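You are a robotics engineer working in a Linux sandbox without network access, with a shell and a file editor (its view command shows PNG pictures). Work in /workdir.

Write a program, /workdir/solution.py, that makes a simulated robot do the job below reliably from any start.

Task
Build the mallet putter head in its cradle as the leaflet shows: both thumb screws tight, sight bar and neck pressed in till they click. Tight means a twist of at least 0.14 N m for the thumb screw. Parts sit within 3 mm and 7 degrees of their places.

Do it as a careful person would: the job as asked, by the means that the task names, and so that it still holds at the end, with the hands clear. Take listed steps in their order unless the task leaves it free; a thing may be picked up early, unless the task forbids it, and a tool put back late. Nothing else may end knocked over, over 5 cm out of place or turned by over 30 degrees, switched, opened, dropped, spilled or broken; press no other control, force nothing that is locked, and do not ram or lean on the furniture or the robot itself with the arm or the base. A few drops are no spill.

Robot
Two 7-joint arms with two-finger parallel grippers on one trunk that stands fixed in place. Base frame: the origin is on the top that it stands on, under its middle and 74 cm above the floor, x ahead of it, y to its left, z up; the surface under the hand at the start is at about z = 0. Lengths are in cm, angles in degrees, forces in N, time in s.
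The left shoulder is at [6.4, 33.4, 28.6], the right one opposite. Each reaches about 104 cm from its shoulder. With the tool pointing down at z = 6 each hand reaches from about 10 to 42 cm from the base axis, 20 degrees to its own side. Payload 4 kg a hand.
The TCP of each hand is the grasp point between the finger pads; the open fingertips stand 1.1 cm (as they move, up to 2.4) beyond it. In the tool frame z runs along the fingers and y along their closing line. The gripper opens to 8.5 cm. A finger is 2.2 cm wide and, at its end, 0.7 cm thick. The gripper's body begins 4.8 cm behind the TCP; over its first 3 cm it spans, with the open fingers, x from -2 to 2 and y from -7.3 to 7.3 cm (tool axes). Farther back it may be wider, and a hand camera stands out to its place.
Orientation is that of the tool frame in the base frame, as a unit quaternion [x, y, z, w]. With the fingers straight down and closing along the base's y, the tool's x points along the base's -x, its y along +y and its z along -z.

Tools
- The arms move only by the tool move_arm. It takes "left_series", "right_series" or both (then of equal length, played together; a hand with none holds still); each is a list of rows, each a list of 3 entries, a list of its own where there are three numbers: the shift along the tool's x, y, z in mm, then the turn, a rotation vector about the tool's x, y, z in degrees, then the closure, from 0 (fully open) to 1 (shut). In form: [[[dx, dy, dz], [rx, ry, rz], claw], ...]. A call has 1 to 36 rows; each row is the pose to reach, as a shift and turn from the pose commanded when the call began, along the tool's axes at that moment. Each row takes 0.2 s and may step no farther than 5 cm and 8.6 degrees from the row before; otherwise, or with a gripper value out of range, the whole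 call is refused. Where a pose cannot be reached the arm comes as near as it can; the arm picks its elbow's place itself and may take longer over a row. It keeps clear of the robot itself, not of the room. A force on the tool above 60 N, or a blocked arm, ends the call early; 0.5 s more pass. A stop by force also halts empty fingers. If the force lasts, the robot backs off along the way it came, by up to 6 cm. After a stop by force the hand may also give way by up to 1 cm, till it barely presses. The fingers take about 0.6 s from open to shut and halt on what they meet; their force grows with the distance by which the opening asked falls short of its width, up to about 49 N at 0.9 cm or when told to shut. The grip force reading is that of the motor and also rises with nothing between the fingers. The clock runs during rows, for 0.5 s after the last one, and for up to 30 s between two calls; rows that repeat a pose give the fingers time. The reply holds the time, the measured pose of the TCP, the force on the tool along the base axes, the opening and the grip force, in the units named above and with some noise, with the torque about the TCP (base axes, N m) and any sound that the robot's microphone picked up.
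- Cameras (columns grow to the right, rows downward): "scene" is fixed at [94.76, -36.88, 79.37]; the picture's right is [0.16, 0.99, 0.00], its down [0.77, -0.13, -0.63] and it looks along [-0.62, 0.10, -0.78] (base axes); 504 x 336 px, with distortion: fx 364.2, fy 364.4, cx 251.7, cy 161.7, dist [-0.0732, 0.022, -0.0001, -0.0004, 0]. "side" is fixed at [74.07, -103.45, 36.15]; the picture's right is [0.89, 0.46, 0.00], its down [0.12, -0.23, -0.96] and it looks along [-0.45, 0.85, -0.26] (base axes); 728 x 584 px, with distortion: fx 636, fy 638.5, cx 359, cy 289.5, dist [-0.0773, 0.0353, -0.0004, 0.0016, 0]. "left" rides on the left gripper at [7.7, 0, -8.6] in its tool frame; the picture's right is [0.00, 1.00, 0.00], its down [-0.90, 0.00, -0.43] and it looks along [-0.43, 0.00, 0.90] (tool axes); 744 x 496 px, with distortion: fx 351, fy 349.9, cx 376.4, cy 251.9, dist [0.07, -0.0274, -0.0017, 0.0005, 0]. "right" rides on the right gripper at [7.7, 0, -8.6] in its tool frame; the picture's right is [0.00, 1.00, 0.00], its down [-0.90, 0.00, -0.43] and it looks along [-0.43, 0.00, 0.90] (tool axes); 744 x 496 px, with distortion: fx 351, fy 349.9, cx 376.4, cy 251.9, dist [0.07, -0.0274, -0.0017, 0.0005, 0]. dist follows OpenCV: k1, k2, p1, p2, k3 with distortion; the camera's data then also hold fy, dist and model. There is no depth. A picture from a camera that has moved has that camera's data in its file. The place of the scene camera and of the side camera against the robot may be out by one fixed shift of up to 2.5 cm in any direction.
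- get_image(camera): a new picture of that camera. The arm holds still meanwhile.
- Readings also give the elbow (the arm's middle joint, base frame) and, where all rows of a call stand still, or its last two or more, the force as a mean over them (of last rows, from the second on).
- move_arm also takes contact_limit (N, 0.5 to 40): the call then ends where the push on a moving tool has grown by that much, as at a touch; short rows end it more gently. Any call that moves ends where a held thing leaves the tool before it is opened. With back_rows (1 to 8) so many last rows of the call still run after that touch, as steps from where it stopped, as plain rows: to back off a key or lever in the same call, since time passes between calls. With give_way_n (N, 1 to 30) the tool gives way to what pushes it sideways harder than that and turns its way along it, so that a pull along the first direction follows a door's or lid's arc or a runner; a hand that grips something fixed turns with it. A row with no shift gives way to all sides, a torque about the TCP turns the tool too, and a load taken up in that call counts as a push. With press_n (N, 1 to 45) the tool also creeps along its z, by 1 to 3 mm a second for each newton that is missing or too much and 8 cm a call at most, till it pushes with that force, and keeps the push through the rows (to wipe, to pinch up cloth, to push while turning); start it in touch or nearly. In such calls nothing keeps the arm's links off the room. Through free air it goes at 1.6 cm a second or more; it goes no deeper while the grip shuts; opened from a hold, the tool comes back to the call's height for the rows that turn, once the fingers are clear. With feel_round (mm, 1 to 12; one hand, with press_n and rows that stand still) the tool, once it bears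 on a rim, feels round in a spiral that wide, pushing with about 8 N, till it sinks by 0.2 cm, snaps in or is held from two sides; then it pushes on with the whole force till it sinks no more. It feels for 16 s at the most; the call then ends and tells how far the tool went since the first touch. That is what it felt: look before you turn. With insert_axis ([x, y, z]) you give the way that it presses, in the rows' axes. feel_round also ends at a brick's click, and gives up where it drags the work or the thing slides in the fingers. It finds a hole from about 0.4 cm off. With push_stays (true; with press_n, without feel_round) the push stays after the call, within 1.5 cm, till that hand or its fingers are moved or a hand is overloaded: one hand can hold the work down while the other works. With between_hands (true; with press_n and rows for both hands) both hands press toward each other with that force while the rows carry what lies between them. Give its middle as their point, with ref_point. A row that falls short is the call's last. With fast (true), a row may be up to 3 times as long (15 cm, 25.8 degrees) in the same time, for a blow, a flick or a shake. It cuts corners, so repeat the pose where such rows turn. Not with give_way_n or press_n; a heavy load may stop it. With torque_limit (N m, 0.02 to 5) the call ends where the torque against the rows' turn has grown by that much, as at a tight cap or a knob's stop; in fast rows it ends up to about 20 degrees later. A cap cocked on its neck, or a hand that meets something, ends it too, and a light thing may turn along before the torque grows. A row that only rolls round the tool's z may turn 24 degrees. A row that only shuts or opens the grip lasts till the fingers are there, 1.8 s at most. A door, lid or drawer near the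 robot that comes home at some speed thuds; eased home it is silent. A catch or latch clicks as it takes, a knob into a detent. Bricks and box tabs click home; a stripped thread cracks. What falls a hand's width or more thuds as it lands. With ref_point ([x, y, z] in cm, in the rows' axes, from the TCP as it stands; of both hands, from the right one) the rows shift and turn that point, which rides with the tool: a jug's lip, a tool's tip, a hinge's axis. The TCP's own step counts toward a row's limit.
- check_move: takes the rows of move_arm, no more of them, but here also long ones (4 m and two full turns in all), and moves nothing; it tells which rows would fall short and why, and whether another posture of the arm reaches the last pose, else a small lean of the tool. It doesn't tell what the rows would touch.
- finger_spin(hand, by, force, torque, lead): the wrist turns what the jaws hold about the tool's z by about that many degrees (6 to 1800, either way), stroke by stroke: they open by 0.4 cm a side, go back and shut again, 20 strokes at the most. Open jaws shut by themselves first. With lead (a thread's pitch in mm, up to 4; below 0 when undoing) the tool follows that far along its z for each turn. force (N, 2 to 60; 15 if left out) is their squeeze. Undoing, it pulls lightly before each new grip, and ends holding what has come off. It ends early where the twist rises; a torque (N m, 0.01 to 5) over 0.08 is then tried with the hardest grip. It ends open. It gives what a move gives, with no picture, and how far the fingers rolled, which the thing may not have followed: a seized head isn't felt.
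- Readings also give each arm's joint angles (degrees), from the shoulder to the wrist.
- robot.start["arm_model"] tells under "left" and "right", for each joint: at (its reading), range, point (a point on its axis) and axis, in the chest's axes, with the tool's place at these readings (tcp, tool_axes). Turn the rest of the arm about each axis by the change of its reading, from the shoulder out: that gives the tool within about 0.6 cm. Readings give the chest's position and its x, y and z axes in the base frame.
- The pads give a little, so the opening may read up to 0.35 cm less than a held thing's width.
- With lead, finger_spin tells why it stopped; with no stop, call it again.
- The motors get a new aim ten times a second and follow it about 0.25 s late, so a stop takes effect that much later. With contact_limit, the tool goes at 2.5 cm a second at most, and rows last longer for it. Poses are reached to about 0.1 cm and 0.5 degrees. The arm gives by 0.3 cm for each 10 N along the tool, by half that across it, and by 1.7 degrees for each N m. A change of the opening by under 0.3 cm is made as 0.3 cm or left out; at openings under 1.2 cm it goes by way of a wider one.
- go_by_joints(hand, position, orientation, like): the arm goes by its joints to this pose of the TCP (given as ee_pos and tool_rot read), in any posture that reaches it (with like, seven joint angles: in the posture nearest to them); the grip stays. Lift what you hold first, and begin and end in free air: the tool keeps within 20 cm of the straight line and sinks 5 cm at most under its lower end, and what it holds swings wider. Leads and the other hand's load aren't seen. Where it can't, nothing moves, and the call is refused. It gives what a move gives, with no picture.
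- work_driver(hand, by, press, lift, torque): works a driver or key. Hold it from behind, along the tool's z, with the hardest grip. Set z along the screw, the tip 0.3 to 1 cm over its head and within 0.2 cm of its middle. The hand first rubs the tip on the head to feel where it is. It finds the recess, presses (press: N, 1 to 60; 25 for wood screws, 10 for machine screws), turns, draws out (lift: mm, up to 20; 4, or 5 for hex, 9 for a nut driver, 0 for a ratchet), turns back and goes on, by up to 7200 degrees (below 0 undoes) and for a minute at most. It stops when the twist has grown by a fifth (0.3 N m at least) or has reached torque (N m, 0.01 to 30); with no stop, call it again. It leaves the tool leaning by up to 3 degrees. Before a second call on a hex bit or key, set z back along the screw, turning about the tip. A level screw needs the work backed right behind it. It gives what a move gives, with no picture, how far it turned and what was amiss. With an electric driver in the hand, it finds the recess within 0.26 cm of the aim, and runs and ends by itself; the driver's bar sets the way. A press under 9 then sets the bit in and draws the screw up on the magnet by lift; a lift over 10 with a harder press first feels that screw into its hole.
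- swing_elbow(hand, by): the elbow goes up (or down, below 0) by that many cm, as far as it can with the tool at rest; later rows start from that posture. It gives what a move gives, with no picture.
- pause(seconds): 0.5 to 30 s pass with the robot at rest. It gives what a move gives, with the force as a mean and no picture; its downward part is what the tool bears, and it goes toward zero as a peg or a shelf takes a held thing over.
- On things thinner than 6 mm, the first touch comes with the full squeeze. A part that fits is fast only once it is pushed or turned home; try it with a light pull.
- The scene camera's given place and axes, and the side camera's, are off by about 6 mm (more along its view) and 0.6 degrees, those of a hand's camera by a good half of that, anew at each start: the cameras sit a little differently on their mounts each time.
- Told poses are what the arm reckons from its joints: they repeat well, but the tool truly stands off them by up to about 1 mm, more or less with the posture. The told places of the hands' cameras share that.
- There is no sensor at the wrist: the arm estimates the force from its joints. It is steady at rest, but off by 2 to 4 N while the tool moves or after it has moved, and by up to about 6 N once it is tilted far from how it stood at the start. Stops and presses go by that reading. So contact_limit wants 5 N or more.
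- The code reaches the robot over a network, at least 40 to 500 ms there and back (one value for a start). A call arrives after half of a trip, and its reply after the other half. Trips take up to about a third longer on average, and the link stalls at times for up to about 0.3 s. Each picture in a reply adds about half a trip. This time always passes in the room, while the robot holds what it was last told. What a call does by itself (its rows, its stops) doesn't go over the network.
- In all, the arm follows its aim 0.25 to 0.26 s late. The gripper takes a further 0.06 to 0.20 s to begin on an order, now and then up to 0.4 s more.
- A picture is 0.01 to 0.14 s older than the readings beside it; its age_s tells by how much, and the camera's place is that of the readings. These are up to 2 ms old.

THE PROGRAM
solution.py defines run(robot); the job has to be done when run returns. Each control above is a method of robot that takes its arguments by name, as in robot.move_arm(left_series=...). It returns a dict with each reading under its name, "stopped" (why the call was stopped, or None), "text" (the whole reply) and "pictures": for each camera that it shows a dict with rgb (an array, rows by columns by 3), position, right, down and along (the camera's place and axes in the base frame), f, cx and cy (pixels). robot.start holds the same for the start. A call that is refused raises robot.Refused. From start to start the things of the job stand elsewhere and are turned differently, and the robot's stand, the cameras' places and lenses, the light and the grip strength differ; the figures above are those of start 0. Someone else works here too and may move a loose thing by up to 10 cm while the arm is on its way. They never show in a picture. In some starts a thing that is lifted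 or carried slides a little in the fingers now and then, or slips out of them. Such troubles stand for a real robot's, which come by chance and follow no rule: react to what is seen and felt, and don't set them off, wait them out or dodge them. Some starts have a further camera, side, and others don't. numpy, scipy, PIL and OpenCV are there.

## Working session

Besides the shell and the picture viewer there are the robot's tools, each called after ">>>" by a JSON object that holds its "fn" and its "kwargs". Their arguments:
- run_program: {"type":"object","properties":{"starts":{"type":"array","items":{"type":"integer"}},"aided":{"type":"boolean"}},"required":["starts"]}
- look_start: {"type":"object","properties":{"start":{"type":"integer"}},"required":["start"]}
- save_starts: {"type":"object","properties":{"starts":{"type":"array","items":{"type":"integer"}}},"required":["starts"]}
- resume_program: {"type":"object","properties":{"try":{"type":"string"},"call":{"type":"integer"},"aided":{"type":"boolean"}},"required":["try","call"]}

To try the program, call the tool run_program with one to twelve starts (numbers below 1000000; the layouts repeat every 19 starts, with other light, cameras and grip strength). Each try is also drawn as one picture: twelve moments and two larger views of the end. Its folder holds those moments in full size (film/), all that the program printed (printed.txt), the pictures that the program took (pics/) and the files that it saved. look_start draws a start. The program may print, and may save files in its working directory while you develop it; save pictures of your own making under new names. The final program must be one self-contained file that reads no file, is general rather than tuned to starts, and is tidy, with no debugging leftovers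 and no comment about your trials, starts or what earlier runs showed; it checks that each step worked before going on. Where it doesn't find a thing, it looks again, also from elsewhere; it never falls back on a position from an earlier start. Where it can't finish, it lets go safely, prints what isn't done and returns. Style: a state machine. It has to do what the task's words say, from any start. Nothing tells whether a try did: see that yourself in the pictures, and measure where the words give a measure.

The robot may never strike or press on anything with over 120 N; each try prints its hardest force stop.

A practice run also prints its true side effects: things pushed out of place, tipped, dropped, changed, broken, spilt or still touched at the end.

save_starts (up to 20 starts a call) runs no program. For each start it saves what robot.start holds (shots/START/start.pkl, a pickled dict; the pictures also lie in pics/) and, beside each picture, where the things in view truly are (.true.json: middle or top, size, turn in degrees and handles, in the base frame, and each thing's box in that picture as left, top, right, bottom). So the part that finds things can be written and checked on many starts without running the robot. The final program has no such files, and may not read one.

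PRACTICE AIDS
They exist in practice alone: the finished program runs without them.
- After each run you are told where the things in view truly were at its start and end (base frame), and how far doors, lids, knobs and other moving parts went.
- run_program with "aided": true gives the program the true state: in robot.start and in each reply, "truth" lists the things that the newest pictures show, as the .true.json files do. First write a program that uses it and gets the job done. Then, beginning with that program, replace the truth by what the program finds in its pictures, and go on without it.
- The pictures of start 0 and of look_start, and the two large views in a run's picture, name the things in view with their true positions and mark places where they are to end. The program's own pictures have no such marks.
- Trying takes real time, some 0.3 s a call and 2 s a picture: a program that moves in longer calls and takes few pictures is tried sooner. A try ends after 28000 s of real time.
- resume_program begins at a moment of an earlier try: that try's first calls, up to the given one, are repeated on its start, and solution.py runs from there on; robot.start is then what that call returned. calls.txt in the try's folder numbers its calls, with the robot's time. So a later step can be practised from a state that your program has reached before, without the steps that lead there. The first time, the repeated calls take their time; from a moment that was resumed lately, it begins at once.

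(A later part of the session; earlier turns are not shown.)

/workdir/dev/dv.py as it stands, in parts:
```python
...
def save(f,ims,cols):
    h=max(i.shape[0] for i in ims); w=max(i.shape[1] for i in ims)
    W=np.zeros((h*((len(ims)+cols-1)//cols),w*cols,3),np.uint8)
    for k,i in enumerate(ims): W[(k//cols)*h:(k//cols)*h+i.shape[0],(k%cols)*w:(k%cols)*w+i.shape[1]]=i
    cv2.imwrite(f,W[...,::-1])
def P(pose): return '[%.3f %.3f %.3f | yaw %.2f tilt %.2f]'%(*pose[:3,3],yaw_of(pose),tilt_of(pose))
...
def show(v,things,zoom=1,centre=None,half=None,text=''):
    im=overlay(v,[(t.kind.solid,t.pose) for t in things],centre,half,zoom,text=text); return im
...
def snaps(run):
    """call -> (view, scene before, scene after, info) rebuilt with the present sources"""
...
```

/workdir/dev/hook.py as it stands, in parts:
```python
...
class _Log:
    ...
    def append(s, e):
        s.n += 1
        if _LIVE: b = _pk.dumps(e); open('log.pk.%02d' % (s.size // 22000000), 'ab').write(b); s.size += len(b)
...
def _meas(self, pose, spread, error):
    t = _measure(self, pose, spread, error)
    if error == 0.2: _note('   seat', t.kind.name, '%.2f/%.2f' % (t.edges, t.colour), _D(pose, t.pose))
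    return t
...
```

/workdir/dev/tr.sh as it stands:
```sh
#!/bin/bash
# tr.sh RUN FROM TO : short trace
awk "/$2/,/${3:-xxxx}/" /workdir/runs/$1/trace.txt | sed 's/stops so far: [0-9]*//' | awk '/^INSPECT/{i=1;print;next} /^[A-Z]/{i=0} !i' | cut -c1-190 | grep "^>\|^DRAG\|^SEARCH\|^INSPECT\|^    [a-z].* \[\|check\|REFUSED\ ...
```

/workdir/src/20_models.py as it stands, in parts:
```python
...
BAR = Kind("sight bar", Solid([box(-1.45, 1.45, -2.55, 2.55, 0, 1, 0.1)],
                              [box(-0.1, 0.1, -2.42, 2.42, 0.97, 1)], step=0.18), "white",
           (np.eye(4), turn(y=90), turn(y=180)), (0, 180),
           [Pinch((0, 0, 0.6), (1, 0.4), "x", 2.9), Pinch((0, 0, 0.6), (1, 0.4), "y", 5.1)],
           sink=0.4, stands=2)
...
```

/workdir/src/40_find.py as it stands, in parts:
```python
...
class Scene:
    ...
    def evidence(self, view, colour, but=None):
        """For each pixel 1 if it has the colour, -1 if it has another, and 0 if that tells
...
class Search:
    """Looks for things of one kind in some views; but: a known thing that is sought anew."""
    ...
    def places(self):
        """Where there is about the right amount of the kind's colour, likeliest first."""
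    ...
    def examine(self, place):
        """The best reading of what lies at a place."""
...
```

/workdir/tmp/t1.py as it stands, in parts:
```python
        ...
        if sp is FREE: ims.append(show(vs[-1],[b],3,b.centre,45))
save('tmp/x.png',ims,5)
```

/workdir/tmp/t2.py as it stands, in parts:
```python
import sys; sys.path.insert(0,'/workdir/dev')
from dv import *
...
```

>>> {"fn": "run_program", "kwargs": {"starts": [51,52,53,54,55,56,57,58], "aided": true}}

```text
start 51: the program ran to its end; ended at 716 s after 497 calls; force stops 0; side effects: none; picture: runs/034_start51/film.png
truly, at the start (base frame, cm): mallet body middle [14.8, 1.7, 1.3], turned -159.0 degrees; face insert middle [35.0, -29.5, 1.3], turned -94.0 degrees; brass weight middle [43.4, -7.4, 1.1], turned 122.0 degrees; brass weight middle [35.6, -14.7, 2.7], turned -177.0 degrees; red weight middle [26.6, -9.3, 1.9], turned -109.0 degrees; red weight middle [27.8, -13.9, 1.9], turned -158.0 degrees; crown plate middle [25.6, 33.5, 0.9], turned 33.0 degrees; thumb screw middle [21.0, -9.4, 1.0], turned -73.0 degrees; thumb screw middle [40.9, -30.6, 1.0], turned 150.0 degrees; sight bar middle [8.3, -22.5, 0.5], turned -148.0 degrees; putter neck middle [40.1, -9.0, 1.1], turned 140.0 degrees; leaflet middle [57.7, -13.0, 13.3], turned -86.0 degrees; parts block middle [30.7, -34.2, 0.7], turned -94.0 degrees; crown rest middle [33.0, 24.4, 0.5], turned -90.0 degrees; masking tape middle [70.0, -53.0, 1.3], turned -90.0 degrees
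truly, at the end (base frame, cm): mallet body middle [30.6, -10.0, 2.1], turned -90.0 degrees; face insert middle [25.9, -10.0, 2.3], turned -90.0 degrees; brass weight middle [28.8, -5.9, 2.3], turned 121.0 degrees; brass weight middle [28.8, -14.1, 2.3], turned 96.0 degrees; red weight middle [32.3, -10.0, 2.3], turned -79.0 degrees; red weight middle [33.4, -6.9, 2.3], turned -156.0 degrees; crown plate middle [25.6, 33.5, 0.9], turned 33.0 degrees; thumb screw middle [21.0, -9.4, 1.0], turned -73.0 degrees; thumb screw middle [40.9, -30.6, 1.0], turned 150.0 degrees; sight bar middle [8.3, -22.5, 0.5], turned -148.0 degrees; putter neck middle [40.1, -9.0, 1.1], turned 140.0 degrees; parts block middle [30.7, -34.2, 0.7], turned -94.0 degrees; crown rest middle [33.0, 24.4, 0.5], turned -90.0 degrees
16 setbacks: the brass weight slipped out of the fingers | the red weight slipped out of the fingers | the red weight is not in its seat | no grip found for the red weight | no grip found for the red weight | the red weight is not where it was seen 
 Not done: red weight into the right rear pocket; crown plate on to the body; left thumb screw in and tight; right thumb screw in and tight; sight bar 
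calls 497 peak MB 304

start 52: the program ran to its end; ended at 604 s after 346 calls; force stops 0; side effects: none; picture: runs/034_start52/film.png
truly, at the start (base frame, cm): mallet body middle [16.8, 17.2, 1.3], turned 72.0 degrees; face insert middle [33.9, -30.0, 1.3], turned -93.0 degrees; brass weight middle [18.8, -13.5, 1.1], turned 128.0 degrees; brass weight middle [31.1, -8.6, 1.9], turned -75.0 degrees; red weight middle [41.9, -36.1, 1.1], turned -168.0 degrees; red weight middle [38.7, -20.1, 1.1], turned 103.0 degrees; crown plate middle [34.0, 21.3, 1.2], turned 80.0 degrees; thumb screw middle [34.6, -1.7, 1.0], turned 84.0 degrees; thumb screw middle [38.4, -14.6, 1.0], turned 29.0 degrees; sight bar middle [28.3, -19.1, 1.0], turned -93.0 degrees; putter neck middle [16.2, -32.2, 1.1], turned -65.0 degrees; leaflet middle [57.2, -18.8, 13.3], turned -95.0 degrees; parts block middle [29.7, -34.8, 0.7], turned -93.0 degrees; masking tape middle [70.0, -53.0, 1.3], turned -90.0 degrees; crown rest middle [34.1, 28.6, 0.5], turned -114.0 degrees; mug middle [58.0, -73.0, 4.8], turned -50.0 degrees
truly, at the end (base frame, cm): mallet body middle [30.6, -10.0, 2.1], turned -90.0 degrees; face insert middle [25.9, -10.0, 2.3], turned -90.0 degrees; brass weight middle [30.4, -9.7, 2.1], turned -87.0 degrees; brass weight middle [28.8, -5.8, 2.3], turned -74.0 degrees; red weight middle [41.9, -36.1, 1.1], turned -168.0 degrees; red weight middle [38.7, -20.1, 1.1], turned 103.0 degrees; crown plate middle [34.0, 21.3, 1.2], turned 80.0 degrees; thumb screw middle [34.6, -1.7, 1.0], turned 84.0 degrees; thumb screw middle [38.4, -14.6, 1.0], turned 29.0 degrees; sight bar middle [28.3, -19.1, 1.0], turned -93.0 degrees; putter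 neck middle [16.2, -32.2, 1.1], turned -65.0 degrees; parts block middle [29.7, -34.8, 0.7], turned -93.0 degrees; crown rest middle [34.1, 28.6, 0.5], turned -114.0 degrees
13 setbacks: the brass weight slipped out of the fingers | no grip found for the brass weight | no grip found for the brass weight | no grip found for the brass weight | no grip found for the brass weight | the brass weight is not where it was seen 
 Not done: brass weight into the right front pocket; red weight into the left rear pocket; red weight into the right rear pocket; crown plate on to the
calls 346 peak MB 327

start 53: the program ran to its end; ended at 1661 s after 1063 calls; force stops 0; side effects: none; picture: runs/034_start53/film.png
truly, at the start (base frame, cm): mallet body middle [21.3, -9.9, 1.3], turned -144.0 degrees; face insert middle [47.2, -36.4, 1.3], turned -31.0 degrees; brass weight middle [38.0, -17.5, 1.9], turned -134.0 degrees; brass weight middle [35.1, -35.7, 1.1], turned 33.0 degrees; red weight middle [34.4, -19.3, 1.9], turned 61.0 degrees; red weight middle [26.5, -17.8, 1.1], turned 127.0 degrees; crown plate middle [18.8, 20.6, 0.4], turned 120.0 degrees; thumb screw middle [17.5, -22.7, 1.0], turned 158.0 degrees; thumb screw middle [38.5, -30.5, 1.0], turned -90.0 degrees; sight bar middle [42.7, -23.5, 2.1], turned 161.0 degrees; putter neck middle [55.3, -28.7, 1.1], turned 148.0 degrees; leaflet middle [58.8, -4.0, 13.3], turned -52.0 degrees; parts block middle [49.3, -42.4, 0.7], turned -31.0 degrees; crown rest middle [13.0, 5.2, 0.5], turned -45.0 degrees
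truly, at the end (base frame, cm): mallet body middle [35.8, -20.9, 2.1], turned -45.0 degrees; face insert middle [32.5, -24.2, 2.3], turned -45.0 degrees; brass weight middle [37.5, -25.0, 2.3], turned -135.0 degrees; brass weight middle [31.6, -19.2, 2.3], turned 32.0 degrees; red weight middle [35.6, -16.6, 2.3], turned -116.0 degrees; red weight middle [40.0, -21.0, 2.3], turned 35.0 degrees; crown plate middle [36.1, -20.6, 3.0], turned -45.0 degrees; thumb screw middle [38.5, -22.8, 3.3], turned -17.0 degrees; thumb screw middle [33.8, -18.2, 3.3], turned -70.0 degrees; sight bar middle [36.1, -20.6, 3.1], turned -44.0 degrees; putter neck middle [35.9, -27.1, 5.6], turned -44.0 degrees; ferrules carton middle [33.2, 40.3, 2.8], turned -48.0 degrees; parts block middle [49.3, -42.4, 0.7], turned -31.0 degrees; crown rest middle [13.0, 5.2, 0.5], turned -45.0 degrees; lead tape carton middle [21.9, 50.2, 2.8], turned -41.0 degrees; leaflet middle [58.8, -4.0, 13.3], turned -52.0 degrees
14 setbacks: the red weight slipped out of the fingers | the mallet body slipped out of the fingers | the face insert slipped out of the fingers | the face insert slipped out of the fingers | the red weight slipped out of the fingers | the red weight is not in its seat 
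 The putter head is built.
calls 1063 peak MB 381

start 54: the program ran to its end; ended at 595 s after 403 calls; force stops 0; side effects: none; picture: runs/034_start54/film.png
truly, at the start (base frame, cm): mallet body middle [16.5, -2.7, 1.3], turned 65.0 degrees; face insert middle [43.8, -24.1, 1.3], turned -45.0 degrees; brass weight middle [33.2, -22.3, 0.9], turned -37.0 degrees; brass weight middle [23.3, -13.4, 1.9], turned -154.0 degrees; red weight middle [27.9, -26.2, 1.1], turned -65.0 degrees; red weight middle [49.9, -22.2, 1.1], turned -128.0 degrees; crown plate middle [27.3, 16.6, 0.4], turned 137.0 degrees; thumb screw middle [34.9, -38.6, 1.0], turned -82.0 degrees; thumb screw middle [46.6, -12.9, 1.0], turned -20.0 degrees; sight bar middle [36.8, -14.7, 2.1], turned 149.0 degrees; putter neck middle [31.6, -0.7, 1.1], turned 164.0 degrees; leaflet middle [53.3, -0.5, 13.3], turned -45.0 degrees; parts block middle [44.5, -30.4, 0.7], turned -45.0 degrees
truly, at the end (base frame, cm): mallet body middle [28.7, -13.8, 2.1], turned -45.0 degrees; face insert middle [25.4, -17.2, 2.3], turned -45.0 degrees; brass weight middle [28.9, -14.1, 2.1], turned -45.0 degrees; brass weight middle [24.6, -12.3, 2.3], turned -153.0 degrees; red weight middle [27.9, -26.2, 1.1], turned -65.0 degrees; red weight middle [49.9, -22.2, 1.1], turned -128.0 degrees; crown plate middle [27.3, 16.6, 0.4], turned 137.0 degrees; thumb screw middle [34.9, -38.6, 1.0], turned -82.0 degrees; thumb screw middle [46.6, -12.9, 1.0], turned -20.0 degrees; sight bar middle [36.8, -14.7, 2.1], turned 149.0 degrees; putter neck middle [31.6, -0.7, 1.1], turned 164.0 degrees; leaflet middle [53.3, -0.5, 13.3], turned -45.0 degrees; parts block middle [44.5,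 -30.4, 0.7], turned -45.0 degrees; ferrules carton middle [26.2, 47.4, 2.8], turned -48.0 degrees; crown rest middle [5.9, 12.3, 0.5], turned -45.0 degrees
12 setbacks: no grip found for the brass weight | no grip found for the brass weight | the brass weight slipped out of the fingers | no grip found for the brass weight | the brass weight is not where it was seen | no grip found for the brass weight 
 Not done: brass weight into the right front pocket; red weight into the left rear pocket; red weight into the right rear pocket; crown plate on to the
calls 403 peak MB 346

start 55: the program ran to its end; ended at 790 s after 582 calls; force stops 0; side effects: none; picture: runs/034_start55/film.png
truly, at the start (base frame, cm): mallet body middle [11.9, 2.8, 1.3], turned 96.0 degrees; face insert middle [33.3, -27.2, 1.3], turned -88.0 degrees; brass weight middle [20.1, -15.5, 1.1], turned -139.0 degrees; brass weight middle [43.9, -33.9, 1.1], turned 139.0 degrees; red weight middle [40.7, -42.8, 1.1], turned -21.0 degrees; red weight middle [34.6, -0.9, 0.9], turned -81.0 degrees; crown plate middle [23.8, 25.2, 1.0], turned -170.0 degrees; thumb screw middle [41.2, -11.6, 1.0], turned 109.0 degrees; thumb screw middle [38.7, -18.4, 1.0], turned -97.0 degrees; sight bar middle [17.5, -38.0, 0.5], turned 141.0 degrees; putter neck middle [11.8, -13.5, 1.1], turned 163.0 degrees; leaflet middle [55.6, -3.3, 13.3], turned -95.0 degrees; mug middle [58.0, -73.0, 4.8], turned -50.0 degrees; masking tape middle [70.0, -53.0, 1.3], turned -90.0 degrees; shaft shims carton middle [72.0, -70.0, 2.8], turned -95.0 degrees; parts block middle [29.4, -32.3, 0.7], turned -88.0 degrees
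truly, at the end (base frame, cm): mallet body middle [30.5, -10.1, 2.1], turned -90.0 degrees; face insert middle [25.9, -10.1, 2.3], turned -90.0 degrees; brass weight middle [28.7, -5.9, 2.3], turned -105.0 degrees; brass weight middle [28.8, -14.2, 2.3], turned 145.0 degrees; red weight middle [32.3, -10.2, 2.3], turned 148.0 degrees; red weight middle [33.3, -7.0, 2.3], turned 172.0 degrees; crown plate middle [23.8, 25.2, 1.0], turned -170.0 degrees; thumb screw middle [41.2, -11.6, 1.0], turned 109.0 degrees; thumb screw middle [38.7, -18.4, 1.0], turned -97.0 degrees; sight bar middle [17.5, -38.0, 0.5], turned 141.0 degrees; putter neck middle [11.8, -13.5, 1.1], turned 163.0 degrees; parts block middle [29.4, -32.3, 0.7], turned -88.0 degrees; crown rest middle [32.9, 24.5, 0.5], turned -90.0 degrees
26 setbacks: the brass weight slipped out of the fingers | the brass weight is not in its seat | the red weight slipped out of the fingers | the red weight is not in its seat | no grip found for the red weight | no grip found for the red weight 
 Not done: red weight into the right rear pocket; crown plate on to the body; left thumb screw in and tight; right thumb screw in and tight; sight bar 
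calls 582 peak MB 350

start 56: the program ran to its end; ended at 1743 s after 970 calls; force stops 0; side effects: none; picture: runs/034_start56/film.png
truly, at the start (base frame, cm): mallet body middle [18.7, 2.6, 1.3], turned 15.0 degrees; face insert middle [29.3, -38.7, 1.3], turned -100.0 degrees; brass weight middle [35.1, -20.3, 1.1], turned 135.0 degrees; brass weight middle [36.2, -40.1, 1.1], turned 31.0 degrees; red weight middle [21.0, -24.6, 1.1], turned -145.0 degrees; red weight middle [24.2, -17.9, 1.9], turned 24.0 degrees; crown plate middle [7.4, 18.1, 0.4], turned -46.0 degrees; thumb screw middle [35.7, -5.7, 1.0], turned 175.0 degrees; thumb screw middle [37.2, -30.1, 1.0], turned -35.0 degrees; sight bar middle [11.7, -12.6, 0.5], turned 41.0 degrees; putter neck middle [32.6, -26.2, 1.1], turned 170.0 degrees; leaflet middle [52.3, -17.2, 13.3], turned -94.0 degrees; parts block middle [24.5, -42.9, 0.7], turned -100.0 degrees; mug middle [53.0, -78.0, 4.8], turned -50.0 degrees; masking tape middle [65.0, -58.0, 1.3], turned -90.0 degrees
truly, at the end (base frame, cm): mallet body middle [25.5, -15.1, 2.1], turned -90.0 degrees; face insert middle [20.8, -15.1, 2.3], turned -90.0 degrees; brass weight middle [23.8, -19.2, 2.3], turned 112.0 degrees; brass weight middle [23.7, -11.0, 2.3], turned 33.0 degrees; red weight middle [28.3, -12.0, 2.3], turned -146.0 degrees; red weight middle [28.4, -18.2, 2.3], turned -100.0 degrees; crown plate middle [25.9, -15.1, 3.0], turned -90.0 degrees; thumb screw middle [26.0, -11.8, 3.3], turned 173.0 degrees; thumb screw middle [26.1, -18.4, 3.3], turned -125.0 degrees; sight bar middle [25.9, -15.1, 3.1], turned 90.0 degrees; putter neck middle [21.2, -19.5, 5.6], turned -89.0 degrees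; parts block middle [24.5, -42.8, 0.7], turned -100.0 degrees; leaflet middle [52.3, -17.2, 13.3], turned -94.0 degrees
12 setbacks: the brass weight slipped out of the fingers | the jaws have shut to 0.00 cm, but not on the brass weight a | the brass weight is not where it was seen | the brass weight slipped out of the fingers | the red weight slipped out of the fingers | the red weight slipped out of the fingers 
 The putter head is built.
calls 970 peak MB 371

start 57: the program ran to its end; ended at 796 s after 572 calls; force stops 0; side effects: none; picture: runs/034_start57/film.png
truly, at the start (base frame, cm): mallet body middle [18.6, -18.5, 1.3], turned 90.0 degrees; face insert middle [48.1, -28.7, 1.3], turned -45.0 degrees; brass weight middle [34.7, -22.2, 1.9], turned 34.0 degrees; brass weight middle [29.2, -23.6, 2.7], turned 97.0 degrees; red weight middle [67.2, -38.6, 1.1], turned 92.0 degrees; red weight middle [38.9, -12.2, 1.1], turned -117.0 degrees; crown plate middle [25.8, 9.2, 1.2], turned 137.0 degrees; thumb screw middle [34.8, -31.6, 1.0], turned -32.0 degrees; thumb screw middle [31.7, -37.8, 1.0], turned -50.0 degrees; sight bar middle [34.7, -52.6, 0.5], turned 68.0 degrees; putter neck middle [23.3, -38.2, 1.1], turned 163.0 degrees; leaflet middle [61.2, -6.2, 13.3], turned -32.0 degrees; crown rest middle [22.0, 5.0, 0.5], turned -59.0 degrees; parts block middle [48.9, -35.1, 0.7], turned -45.0 degrees
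truly, at the end (base frame, cm): mallet body middle [35.8, -20.8, 2.1], turned -45.0 degrees; face insert middle [32.5, -24.1, 2.3], turned -45.0 degrees; brass weight middle [37.4, -25.0, 2.3], turned 42.0 degrees; brass weight middle [31.6, -19.2, 2.3], turned 26.0 degrees; red weight middle [37.0, -19.6, 2.1], turned -132.0 degrees; red weight middle [35.6, -16.7, 2.3], turned -94.0 degrees; crown plate middle [25.8, 9.2, 1.2], turned 137.0 degrees; thumb screw middle [34.8, -31.6, 1.0], turned -32.0 degrees; thumb screw middle [31.7, -37.8, 1.0], turned -50.0 degrees; sight bar middle [34.7, -52.6, 0.5], turned 68.0 degrees; putter neck middle [23.3, -38.2, 1.1], turned 163.0 degrees; ferrules carton middle [33.2, 40.3, 2.8], turned -48.0 degrees; crown rest middle [22.0, 5.0, 0.5], turned -59.0 degrees; parts block middle [48.9, -35.1, 0.7], turned -45.0 degrees; lead tape carton middle [21.9, 50.2, 2.8], turned -41.0 degrees
17 setbacks: the brass weight slipped out of the fingers | the brass weight slipped out of the fingers | the brass weight is not in its seat | the red weight slipped out of the fingers | the red weight slipped out of the fingers | no grip found for the red weight 
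 Not done: red weight into the right rear pocket; crown plate on to the body; left thumb screw in and tight; right thumb screw in and tight; sight bar 
calls 572 peak MB 340

start 58: the program ran to its end; ended at 1568 s after 997 calls; force stops 0; side effects: none; picture: runs/034_start58/film.png
truly, at the start (base frame, cm): mallet body middle [30.7, 15.5, 1.3], turned -97.0 degrees; face insert middle [29.6, -20.6, 1.3], turned -91.0 degrees; brass weight middle [13.2, -15.0, 1.1], turned -172.0 degrees; brass weight middle [26.7, -8.8, 1.7], turned 14.0 degrees; red weight middle [35.2, -21.2, 1.1], turned -132.0 degrees; red weight middle [20.5, -10.6, 2.7], turned 93.0 degrees; crown plate middle [37.8, 38.7, 0.4], turned -127.0 degrees; thumb screw middle [13.9, 8.8, 1.0], turned -89.0 degrees; thumb screw middle [37.0, -8.7, 1.0], turned 134.0 degrees; sight bar middle [32.5, -42.3, 0.5], turned -169.0 degrees; putter neck middle [6.8, -14.9, 1.1], turned -21.0 degrees; leaflet middle [52.8, 2.4, 13.3], turned -82.0 degrees; crown rest middle [27.9, 29.5, 0.5], turned -90.0 degrees; parts block middle [25.5, -25.6, 0.7], turned -91.0 degrees; masking tape middle [65.0, -48.0, 1.3], turned -90.0 degrees; ferrules carton middle [67.0, 40.0, 2.8], turned -93.0 degrees
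truly, at the end (base frame, cm): mallet body middle [25.5, -5.1, 2.1], turned -89.0 degrees; face insert middle [20.7, -5.1, 2.3], turned -89.0 degrees; brass weight middle [23.7, -9.2, 2.3], turned 34.0 degrees; brass weight middle [23.6, -0.9, 2.3], turned 55.0 degrees; red weight middle [28.2, -8.1, 2.3], turned -103.0 degrees; red weight middle [28.2, -1.9, 2.3], turned 79.0 degrees; crown plate middle [25.8, -5.0, 3.0], turned -90.0 degrees; thumb screw middle [26.0, -8.3, 3.3], turned -89.0 degrees; thumb screw middle [25.9, -1.7, 3.3], turned 124.0 degrees; sight bar middle [25.6, -5.3, 3.7], turned -172.0 degrees; putter neck middle [6.8, -14.9, 1.1], turned -21.0 degrees; crown rest middle [27.9, 29.5, 0.5], turned -90.0 degrees; parts block middle [25.6, -25.6, 0.7], turned -91.0 degrees; mug middle [53.0, -68.0, 4.8], turned -50.0 degrees
26 setbacks: the face insert slipped out of the fingers | the jaws have shut to 0.00 cm, but not on the brass weight a | the brass weight is not where it was seen | the brass weight slipped out of the fingers | the red weight slipped out of the fingers | the red weight is not in its seat 
 Not done: sight bar pressed in; neck pressed in.
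calls 997 peak MB 332
```

```bash
cd /workdir && for s in 51 52 54 55 57; do echo "== $s"; tac runs/034_start$s/trace.txt | awk '{print} /STRESS DROP/{exit}' | tac | grep "^>>\|^DRAG\|^    [a-z].* \[" | sed 's/  */ /g; s/^>> [a-z ]*: />> /' | cut -c1-120 | head -9; done; for s in 53 56 58; do echo "== $s"; dev/tr.sh 034_start$s "Done: crown" | grep -v "pick \[" | cut -c1-110 | head -60; done
```

```text
== 51
>> STRESS DROP red weight [-1.5 -0.9 0. ]
>> the red weight slipped out of the fingers
>> the red weight is not in its seat
 true [ [34.6, 4.8, 1.1] tilt 0 err [ 0.02 -0. -0.05]
 red weight [34.62 4.80 -0.02|y-151.8 t0.0] 0.67/0.92 s18 
 right w1.2 seat=True cost 1.3 n1 pick [ 47. 53. 4. -0. -0. -10.] place [38. 44. 5. -0. 0. 1.] [33.39 -6.93 1.11|y-135.1
>> Done: red weight into the left rear pocket
 true [ [31.3, -9.7, 2.3] tilt 180 err [-0.04 0.03 -0.13]
 true [ [33.4, -6.9, 2.3] tilt 0 err [-2.14 -2.77 -0.13]
== 52
>> STRESS DROP brass weight [-0.3 2. 0. ]
>> the brass weight slipped out of the fingers
 true [ [22.6, 3.3, 1.1] tilt 0 err [ 0.06 0.06 -0.03]
 brass weight [22.66 3.36 -0.00|y120.5 t0.0] 0.67/0.91 s19 
 left w1.2 seat=True cost 1.3 n1 pick [ 34. -61. 4. -0. 0. 46.] place [ 45. -60. 5. -0. -0. 45.] [28.74 -5.92 1.13|y165.
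>> Done: brass weight into the left front pocket
 true [ [29.8, -10.0, 2.1] tilt 90 err [-0.04 -0. -0.09]
 brass weight [28.68 -10.04 2.01|y11.8 t90.0] 0.64/0.81 s19 
>> no grip found for the brass weight
== 54
>> STRESS DROP brass weight [ 0.3 -1.3 0. ]
>> the brass weight slipped out of the fingers
 true [ [28.5, -14.1, 2.1] tilt 90 err [-0.08 -0.13 0.01]
 brass weight [27.66 -14.99 2.11|y-141.0 t90.0] 0.67/0.72 s18 
>> no grip found for the brass weight
DRAG t=434
>> the brass weight is not where it was seen
 true [ [28.5, -14.3, 2.1] tilt 90 err [ 1.92 -3.38 0.01]
 brass weight [29.66 -18.44 2.11|y-141.0 t90.0] 0.67/0.72 s18 
== 55
>> STRESS DROP red weight [-0.9 0.5 0. ]
>> the red weight slipped out of the fingers
>> the red weight is not in its seat
 true [ [32.3, -10.2, 2.4] tilt 165 err [-0.06 -0.05 -0.22]
 red weight [32.24 -10.25 3.25|y-179.9 t180.0] 0.65/0.77 s17 
>> no grip found for the red weight
 true [ [32.3, -10.2, 2.4] tilt 165 err [-0.09 -0.06 -0.18]
 red weight [32.22 -10.01 3.27|y174.9 t166.6] 0.73/0.76 s18 TUMBLED
>> no grip found for the red weight
== 57
>> STRESS DROP red weight [-1. -0.5 0. ]
>> the red weight slipped out of the fingers
 true [ [35.5, -21.0, 2.1] tilt 90 err [-0.04 0.02 -0.1 ]
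 red weight [34.71 -20.21 2.00|y-41.3 t90.0] 0.73/0.87 s18 
>> no grip found for the red weight
 true [ [35.5, -21.0, 2.1] tilt 90 err [-0.04 0.05 -0.01]
 red weight [34.70 -20.20 2.18|y54.7 t95.1] 0.72/0.76 s18 LOOSE
>> no grip found for the red weight
DRAG t=626
== 53
>> Done: crown plate on to the body
 true [ [17.5, -22.7, 1.0] tilt 0 err [-0.13 -0.08 0.02]
 thumb screw [17.37 -22.78 -0.00|y-3.3 t0.0] 0.77/0.83 s17 
>> STRESS DROP thumb screw [-2.5 0.2 0. ]
>> the thumb screw slipped out of the fingers
>> the thumb screw is not in its seat
 true [ [38.5, -30.5, 1.0] tilt 0 err [0.05 0.01 0.02]
 thumb screw [38.55 -30.49 -0.00|y-0.7 t0.0] 0.96/0.79 s18 
>> Done: left thumb screw in and tight
 true [ [30.5, -20.9, 4.4] tilt 180 err [ 0.08 -0.04 -0.06]
 thumb screw [30.58 -20.94 5.36|y-178.3 t180.0] 0.72/0.74 s18 
 true [ [40.8, -7.3, 1.0] tilt 90 err [0.08 0.07 0. ]
 thumb screw [41.65 -7.92 1.00|y49.1 t90.0] 0.60/0.72 s18 
>> Done: right thumb screw in and tight
 true [ [33.4, -3.1, 0.5] tilt 0 err [0.04 0.08 0.02]
 sight bar [33.44 -3.02 0.02|y179.9 t0.0] 0.93/0.86 s18 
>> STRESS DROP sight bar [-0.8 0.5 0. ]
>> the sight bar slipped out of the fingers
>> the sight bar is not in its seat
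SEARCH t=1319
 true [ [35.7, -19.9, 3.8] tilt 39 err [ 0.03 -0.06 -0.03]
 sight bar [35.56 -19.69 3.39|y-15.8 t39.8] 0.86/0.61 s17 TUMBLED
>> no grip found for the sight bar
 true [ [35.7, -19.9, 3.8] tilt 39 err [ 0.14 -0.07 0.11]
 sight bar [35.72 -19.72 3.49|y-19.4 t33.8] 0.75/0.62 s18 TUMBLED
>> no grip found for the sight bar
DRAG t=1364
>> the sight bar is not where it was seen
 sight bar [38.74 -17.18 3.49|y-19.4 t33.8] 0.75/0.62 s18 TUMBLED
 true [ [35.7, -19.9, 3.8] tilt 26 err [ 0.09 -0. 0.02]
 sight bar [35.68 -19.71 3.37|y159.9 t25.9] 0.90/0.65 s18 LOOSE
 true [ [33.1, -3.8, 0.5] tilt 0 err [ 0.04 -0.01 -0.01]
 sight bar [33.14 -3.81 -0.01|y-135.6 t0.0] 0.94/0.87 s18 
>> Done: sight bar pressed in
 true [ [55.3, -28.7, 1.1] tilt 90 err [ 0.13 0.1 -0. ]
 putter neck [56.15 -32.64 0.66|y136.9 t90.0] 0.80/0.89 s18 
>> STRESS DROP putter neck [1.2 2.3 0. ]
>> the putter neck slipped out of the fingers
SEARCH t=1552
 true [ [35.6, -24.0, 4.6] tilt 73 err [ 0.09 -0.09 0. ]
 putter neck [37.70 -20.55 3.88|y-35.8 t70.7] 0.65/0.67 s18 
>> Done: neck pressed in
>> The putter head is built.
== 56
>> Done: crown plate on to the body
 true [ [37.2, -30.1, 1.0] tilt 0 err [-0.03 0.02 0.02]
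 thumb screw [37.17 -30.08 -0.00|y-4.0 t0.0] 0.85/0.85 s18 
>> STRESS DROP thumb screw [-3.4 1.2 0. ]
>> the thumb screw slipped out of the fingers
>> the thumb screw is not in its seat
 true [ [35.7, -5.7, 1.0] tilt 0 err [ 0.01 -0.02 0.02]
 thumb screw [35.71 -5.72 -0.01|y-5.3 t0.0] 0.82/0.84 s18 
>> Done: left thumb screw in and tight
 true [ [29.8, -12.8, 4.4] tilt 180 err [ 0.04 0.03 -0.07]
 thumb screw [29.84 -12.77 5.36|y-174.5 t180.0] 0.82/0.71 s18 
 true [ [36.3, 7.2, 0.8] tilt 56 err [0.03 0.01 0. ]
 thumb screw [36.38 8.07 0.25|y-93.4 t57.5] 0.67/0.76 s18 
>> Done: right thumb screw in and tight
 true [ [11.7, -12.6, 0.5] tilt 0 err [-0.04 -0.01 -0. ]
 sight bar [11.66 -12.61 -0.00|y40.6 t0.0] 0.87/0.92 s18 
>> STRESS DROP sight bar [ 0.2 -1.4 0. ]
>> the sight bar slipped out of the fingers
>> the sight bar is not in its seat
 true [ [24.3, -15.2, 3.9] tilt 0 err [-0.01 0.05 0.01]
 sight bar [24.29 -15.15 3.41|y79.6 t0.0] 0.91/0.59 s18 
>> Done: sight bar pressed in
 true [ [32.6, -26.2, 1.1] tilt 90 err [-0.06 0.09 0. ]
 putter neck [34.76 -29.58 0.66|y-19.0 t90.0] 0.78/0.92 s18 
 true [ [28.8, -47.7, 4.2] tilt 7 err [ 0. 0.03 -0.01]
 putter neck [27.58 -48.00 0.26|y79.2 t7.2] 0.66/0.76 s18 
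>> STRESS DROP putter neck [-0.4 -1. 0. ]
>> the putter neck slipped out of the fingers
SEARCH t=1615
 missing ['putter neck']
SEARCH t=1616
 true [ [7.9, -20.1, 0.6] tilt 82 err [0.07 0.05 0.09]
 putter neck [3.86 -20.43 0.49|y14.4 t81.0] 0.58/0.92 s18 
>> Done: neck pressed in
>> The putter head is built.
== 58
>> Done: crown plate on to the body
 true [ [37.0, -8.7, 1.0] tilt 0 err [-0.01 0.01 0.02]
 thumb screw [36.99 -8.69 -0.00|y2.6 t0.0] 0.86/0.87 s18 
>> Done: left thumb screw in and tight
 true [ [13.9, 8.8, 1.0] tilt 0 err [-0.05 0.04 0.02]
 thumb screw [13.85 8.84 -0.00|y0.2 t0.0] 0.77/0.82 s18 
>> Done: right thumb screw in and tight
 true [ [32.5, -42.3, 0.5] tilt 0 err [-0.04 0.01 -0.01]
 sight bar [32.46 -42.29 -0.01|y11.2 t0.0] 0.91/0.91 s18 
>> STRESS DROP sight bar [-1.2 -0.8 0. ]
>> the sight bar slipped out of the fingers
>> the sight bar is not in its seat
SEARCH t=1097
 missing ['sight bar']
SEARCH t=1106
 missing ['sight bar']
SEARCH t=1119
 missing ['sight bar']
SEARCH t=1124
 missing ['sight bar']
SEARCH t=1128
 missing ['sight bar']
SEARCH t=1136
 missing ['sight bar']
SEARCH t=1141
 missing ['sight bar']
SEARCH t=1152
>> the sight bar is not where it was seen
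 sight bar [3.55 37.29 1.45|y-29.1 t90.0] 0.90/0.43 s0 
 sight bar [1.99 30.87 1.45|y39.2 t90.0] 0.65/0.36 s0 
>> no grip found for the sight bar
>> the sight bar is not where it was seen
 sight bar [1.99 30.87 1.45|y39.2 t90.0] 0.65/0.36 s0 
>> the sight bar is not where it was seen
 sight bar [28.67 -9.03 4.09|y39.1 t30.2] 0.75/0.45 s18 LOOSE
>> the sight bar is not where it was seen
 sight bar [-1.42 35.41 1.45|y36.3 t90.0] 0.89/0.33 s17 
>> the sight bar is not where it was seen
 sight bar [7.44 24.75 1.55|y120.6 t90.6] 0.42/0.43 s18 LOOSE
 missing ['sight bar']
SEARCH t=1294
 missing ['sight bar']
SEARCH t=1299
>> the sight bar is not where it was seen
 sight bar [0.62 33.47 1.45|y-39.0 t90.0] 0.48/0.37 s18 
>> the sight bar is not where it was seen
 sight bar [18.85 49.96 1.45|y-46.7 t90.0] 0.83/0.62 s18 
>> the sight bar is not where it was seen
 sight bar [1.87 35.03 1.45|y-53.2 t90.0] 0.94/0.30 s0 
 sight bar [3.84 28.99 1.49|y-47.9 t90.0] 0.94/0.53 s0 LOOSE
>> no grip found for the sight bar
DRAG t=1389
 sight bar [3.84 28.99 1.49|y-47.9 t90.0] 0.94/0.53 s0 LOOSE
>> no grip found for the sight bar
DRAG t=1414
 sight bar [3.84 28.99 1.49|y-47.9 t90.0] 0.94/0.53 s0 LOOSE
>> the sight bar does not lie as it did
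 sight bar [3.84 28.99 1.49|y-47.9 t90.0] 0.94/0.53 s0 LOOSE
SEARCH t=1465
>> the sight bar is not where it was seen
```

```bash
cd /workdir && export OMP_NUM_THREADS=1 OPENBLAS_NUM_THREADS=1; awk '/STRESS DROP sight/,/SEARCH t=1119/' runs/034_start58/trace.txt | grep "pic\|^[A-Z]\|seat\|bears" | tr '\n' ' '; echo; grep -n -A8 "^DRAG t=1389" runs/034_start58/trace.txt | cut -c1-200; (python3 dev/snap.py 034_start58 &  python3 dev/snap.py 034_start53; wait)
```

```text
LOST t=1088 CHECK t=1089    #764 pic    seat sight bar 0.37/-0.11 (-0.00 -0.04 -0.00|+0.0 -0.1 -0.1)    seat sight bar 0.28/-0.04 (-0.01 -0.01 -0.05|+0.0 -0.0 -0.1)    bears 0.24    #769 pic    seat sight bar 0.38/0.06 (+0.03 +0.04 -0.02|-0.1 +0.1 -0.0)    seat sight bar 0.39/0.06 (+0.11 +0.05 -0.22|-0.1 +0.0 -0.0)    bears 0.25 >> sight bar pressed in: the sight bar is not in its seat CHOOSE t=1097 SEARCH t=1097    #774 pic CHOOSE t=1106 SEARCH t=1106    #781 pic CHOOSE t=1119 SEARCH t=1119 
819:DRAG t=1389
820-LOCATE t=1389
821-   #916 pic
822-   #919 pic
823-    sight bar [3.84 28.99 1.49|y-47.9 t90.0] 0.94/0.53 s0 LOOSE
824-PLAN t=1414
825->> sight bar pressed in: no grip found for the sight bar
826-DRAG t=1414
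827-LOCATE t=1414
034_start58 156 views; replayed to 997 of 998
034_start53 165 views; replayed to 1063 of 1064
```

```bash
cd /workdir && export OMP_NUM_THREADS=1 OPENBLAS_NUM_THREADS=1; cat > tmp/t3.py <<'EOF'
import sys; sys.path.insert(0,'/workdir/dev')
from dv import *
S,get=snaps('034_start58'); ims=[]; ev=[]
for c in (764,769,774,781):
    v,_,sc=get(c); se=Search(sc,BAR,[v]); T=np.array([25.6,-5.3,3.7])
    print(c,[(u['centre'],u['tilt']) for u in v.truth if u['name']=='sight bar'],se.places()[:4].round(1).tolist())
    b=se.examine(T[:2]); print('   ',b.centre,P(b.pose),'%.2f/%.2f'%(b.edges,b.colour))
    ims.append(show(v,[b],2,T,85)); rgb=v.rgb; v.rgb=np.repeat((127+127*se.evidence[v]).astype(np.uint8)[...,None],3,2); ev.append(show(v,[],2,T,85)); v.rgb=rgb
save('tmp/x.png',ims+ev,4)
EOF
python3 tmp/t3.py; sed -n 1,135p src/30_view.py
```

```text
764 [([25.6, -5.3, 3.7], 95)] [[24.0, -6.9]]
    [25.605 -4.878  4.432] [25.445 -4.666 4.009 | yaw 117.80 tilt 32.14] 0.48/0.37
769 [([25.6, -5.3, 3.7], 95)] []
    [25.916 -5.334  4.186] [25.849 -4.841 4.236 | yaw 130.85 tilt 95.82] 0.64/0.40
774 [([25.6, -5.3, 3.7], 95)] []
    [24.575 -5.377  4.75 ] [24.716 -5.857 4.750 | yaw -88.85 tilt 90.00] 0.37/0.46
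781 [([25.6, -5.3, 3.7], 95)] [[3.4, 24.6], [-5.4, 27.4], [-2.9, 19.0], [25.8, -23.4]]
    [27.553 -4.836  4.749] [27.401 -4.360 4.750 | yaw 107.72 tilt 90.00] 0.62/0.32

# ------------------------------------------------------------------------------------------------
# Pictures, and measuring by edges
# ------------------------------------------------------------------------------------------------

HUES = (("green", 0, 0), ("grey", 0.13, 0.14), ("grey", 0.18, 0.07), ("grey", 0.08, 0.2),
        ("grey", 0.23, 0.02), ("tan", 0.34, -0.15), ("tan", 0.33, -0.08), ("tan", 0.25, -0.11),
        ("yellow", 0.35, -0.68), ("yellow", 0.25, -0.45), ("yellow", 0.12, -0.3), ("red", 0.65, 0.05),
        ("red", 1.2, 0.05), ("blue", -0.15, 0.58), ("blue", 0, 0.38))
COLOURS = {"mat": (["green"], -9, 9), "black": (["grey"], -9, 0.2), "steel": (["grey"], -9, 9),
           "white": (["grey"], -0.45, 9), "ivory": (["grey"], -0.45, 9), "wood": (["tan"], -9, 9),
           "brass": (["yellow", "tan"], -9, 9), "red": (["red"], -9, 9), "blue": (["blue"], -9, 9),
           "print": (["grey", "blue"], -9, 9)}
HORIZON = 1000.0
GLOBE = unit([way for way in itertools.product((-1, 0, 1), repeat=3) if any(way)])


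def sample(image, pixels):
    pixels = np.asarray(pixels, np.float32)
    count = pixels.size // 2
    grid = np.zeros((count // 1024 + 1, 1024, 2), np.float32)
    grid.reshape(-1, 2)[:count] = pixels.reshape(-1, 2)
    values = cv2.remap(image, grid, None, cv2.INTER_LINEAR, borderMode=cv2.BORDER_REPLICATE)
    return values.reshape((-1,) + image.shape[2:])[:count].reshape(pixels.shape[:-1] + image.shape[2:])


class Lens:
    """Where a hand's camera is told to sit on the tool, and how it truly sits off that."""

    def __init__(self):
        self.mount, self.error = MOUNT, np.eye(4)


class View:
    """A picture of a hand's camera, the tool's pose as read before it, and balls round the arms."""

    def __init__(self, picture, lens, reading, opening, blinds):
        self.rgb, self.lens = np.asarray(picture["rgb"]), lens
        self.reading, self.opening, self.blinds = reading, opening, blinds
        axes = np.array([picture["right"], picture["down"], picture["along"]], float).T
        self.told = pose_of(Rotation.from_matrix(axes).as_matrix(), picture["position"])
        self.focal = np.array([picture["f"], picture.get("fy", picture["f"])], float)
        self.middle = np.array([picture["cx"], picture["cy"]], float)
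        self.distortion = np.array(picture.get("dist", np.zeros(5)), float)
        self.image = cv2.GaussianBlur(self.rgb.astype(np.float32), (0, 0), 0.7)

    def free(self):
        """For each pixel, how far the camera sees before the robot may be in the way."""
        blinds = [(0.0, apply(self.tool, prism.corners)) for prism in finger_prisms(self.opening)]
        blinds += [(prism.distance(self.eye), prism.corners) for prism in POLE.add]
        blinds += [(np.linalg.norm(ball[:3] - self.eye) - ball[3], ball[:3] + ball[3] * GLOBE)
                   for ball in self.blinds]
        free = np.full(self.rgb.shape[:2], HORIZON, np.float32)
        for distance, corners in sorted(blinds, key=lambda blind: -blind[0]):
            self.paint(free, corners, float(distance))
        free[:2] = free[-14:] = free[:, :2] = free[:, -2:] = 0
        return cv2.erode(free, np.ones((7, 7), np.uint8))

    def clear(self):
        """The pixels that show nothing of the robot."""
        return self.free >= HORIZON

    def colours(self):
        """Each pixel's hue and the log of its brightness, judged against the mat.  The fringes
        that blur lays round strong colours count as mat, and the veil round glaring spots is taken off."""
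        logs = np.log(cv2.GaussianBlur(self.image, (0, 0), 0.7) + 6)
        red, blue, light = logs[..., 0] - logs[..., 1], logs[..., 2] - logs[..., 1], logs[..., 1]
        green = self.clear & (red < -0.05) & (blue < 0) & (red + blue < -0.25)
        if green.sum() > 500:
            red, blue, light = (plane - np.median(plane[green]) for plane in (red, blue, light))
        else:
            red, blue, light = red + 0.14, blue + 0.2, light - np.median(light)
        glaring = (self.image.min(-1) > 225).astype(np.float32)
        veil = cv2.GaussianBlur(glaring, (0, 0), 7) * (1 - glaring)
        red, blue = red - 0.16 * veil, blue - 0.2 * veil
        nearest = np.argmin([(red - r) ** 2 + (blue - b) ** 2 for _, r, b in HUES], axis=0)
        strength = np.hypot(red, blue)
        nearest[strength < 0.45 * cv2.dilate(strength * (strength > 0.6), np.ones((9, 9), np.uint8))] = 0
        return nearest.astype(np.uint8), light

    def warmth(self, area, scale):
        """From -1 to 1, how clearly each pixel is of a warmer shade than the area is round it."""
        logs = np.log(cv2.GaussianBlur(self.image, (0, 0), 1.0) + 6)
        shade = logs[..., :2].mean(-1) - logs[..., 2]
        shade = np.clip(128 + 400 * (shade - np.median(shade[area])) * area, 0, 255).astype(np.uint8)
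        around = cv2.medianBlur(shade, 2 * int(min(3.5 * scale, 100)) + 1)
        return np.clip((shade.astype(np.float32) - around) / 12 - 2, -1, 1)

    def coloured(self, colour):
        hues, darkest, lightest = COLOURS[colour]
        nearest, light = self.colours
        return np.array([name in hues for name, _, _ in HUES])[nearest] & (light > darkest) & (light < lightest)

    def typical_light(self, points):
        pixels = self.project(points)
        pixels = pixels[self.shows(pixels)]
        return np.median(sample(self.colours[1], pixels)) if len(pixels) else np.inf

    @property
    def tool(self):
        return self.told @ inverse(self.lens.mount)

    @property
    def pose(self):
        return self.told @ self.lens.error

    @property
    def eye(self):
        return self.pose[:3, 3]

    def project(self, points):
        local = apply(inverse(self.pose), points)
        plane = np.clip(local[..., :2] / np.maximum(local[..., 2:], 0.5), -1.5, 1.5)
        x, y = plane[..., 0], plane[..., 1]
        square = np.minimum(x * x + y * y, 2.2)
        k1, k2, p1, p2, k3 = self.distortion
        gain = 1 + square * (k1 + square * (k2 + square * k3))
        bent = np.stack([x * gain + 2 * p1 * x * y + p2 * (square + 2 * x * x),
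                         y * gain + p1 * (square + 2 * y * y) + 2 * p2 * x * y], -1)
        return np.where(local[..., 2:] > 0.5, bent * self.focal + self.middle, -1000.0)

    def rays(self, pixels):
        plane = (np.asarray(pixels, float).reshape(-1, 1, 2) - self.middle) / self.focal
        if len(plane):
            plane = cv2.undistortPoints(plane, np.eye(3), self.distortion)
        return unit(np.c_[plane[:, 0], np.ones(len(plane))] @ self.pose[:3, :3].T)

    def on_plane(self, pixels, height):
        rays = self.rays(pixels)
        return self.eye + rays * ((height - self.eye[2]) / np.minimum(rays[:, 2], -0.05))[:, None]

    def scale(self, point):
```

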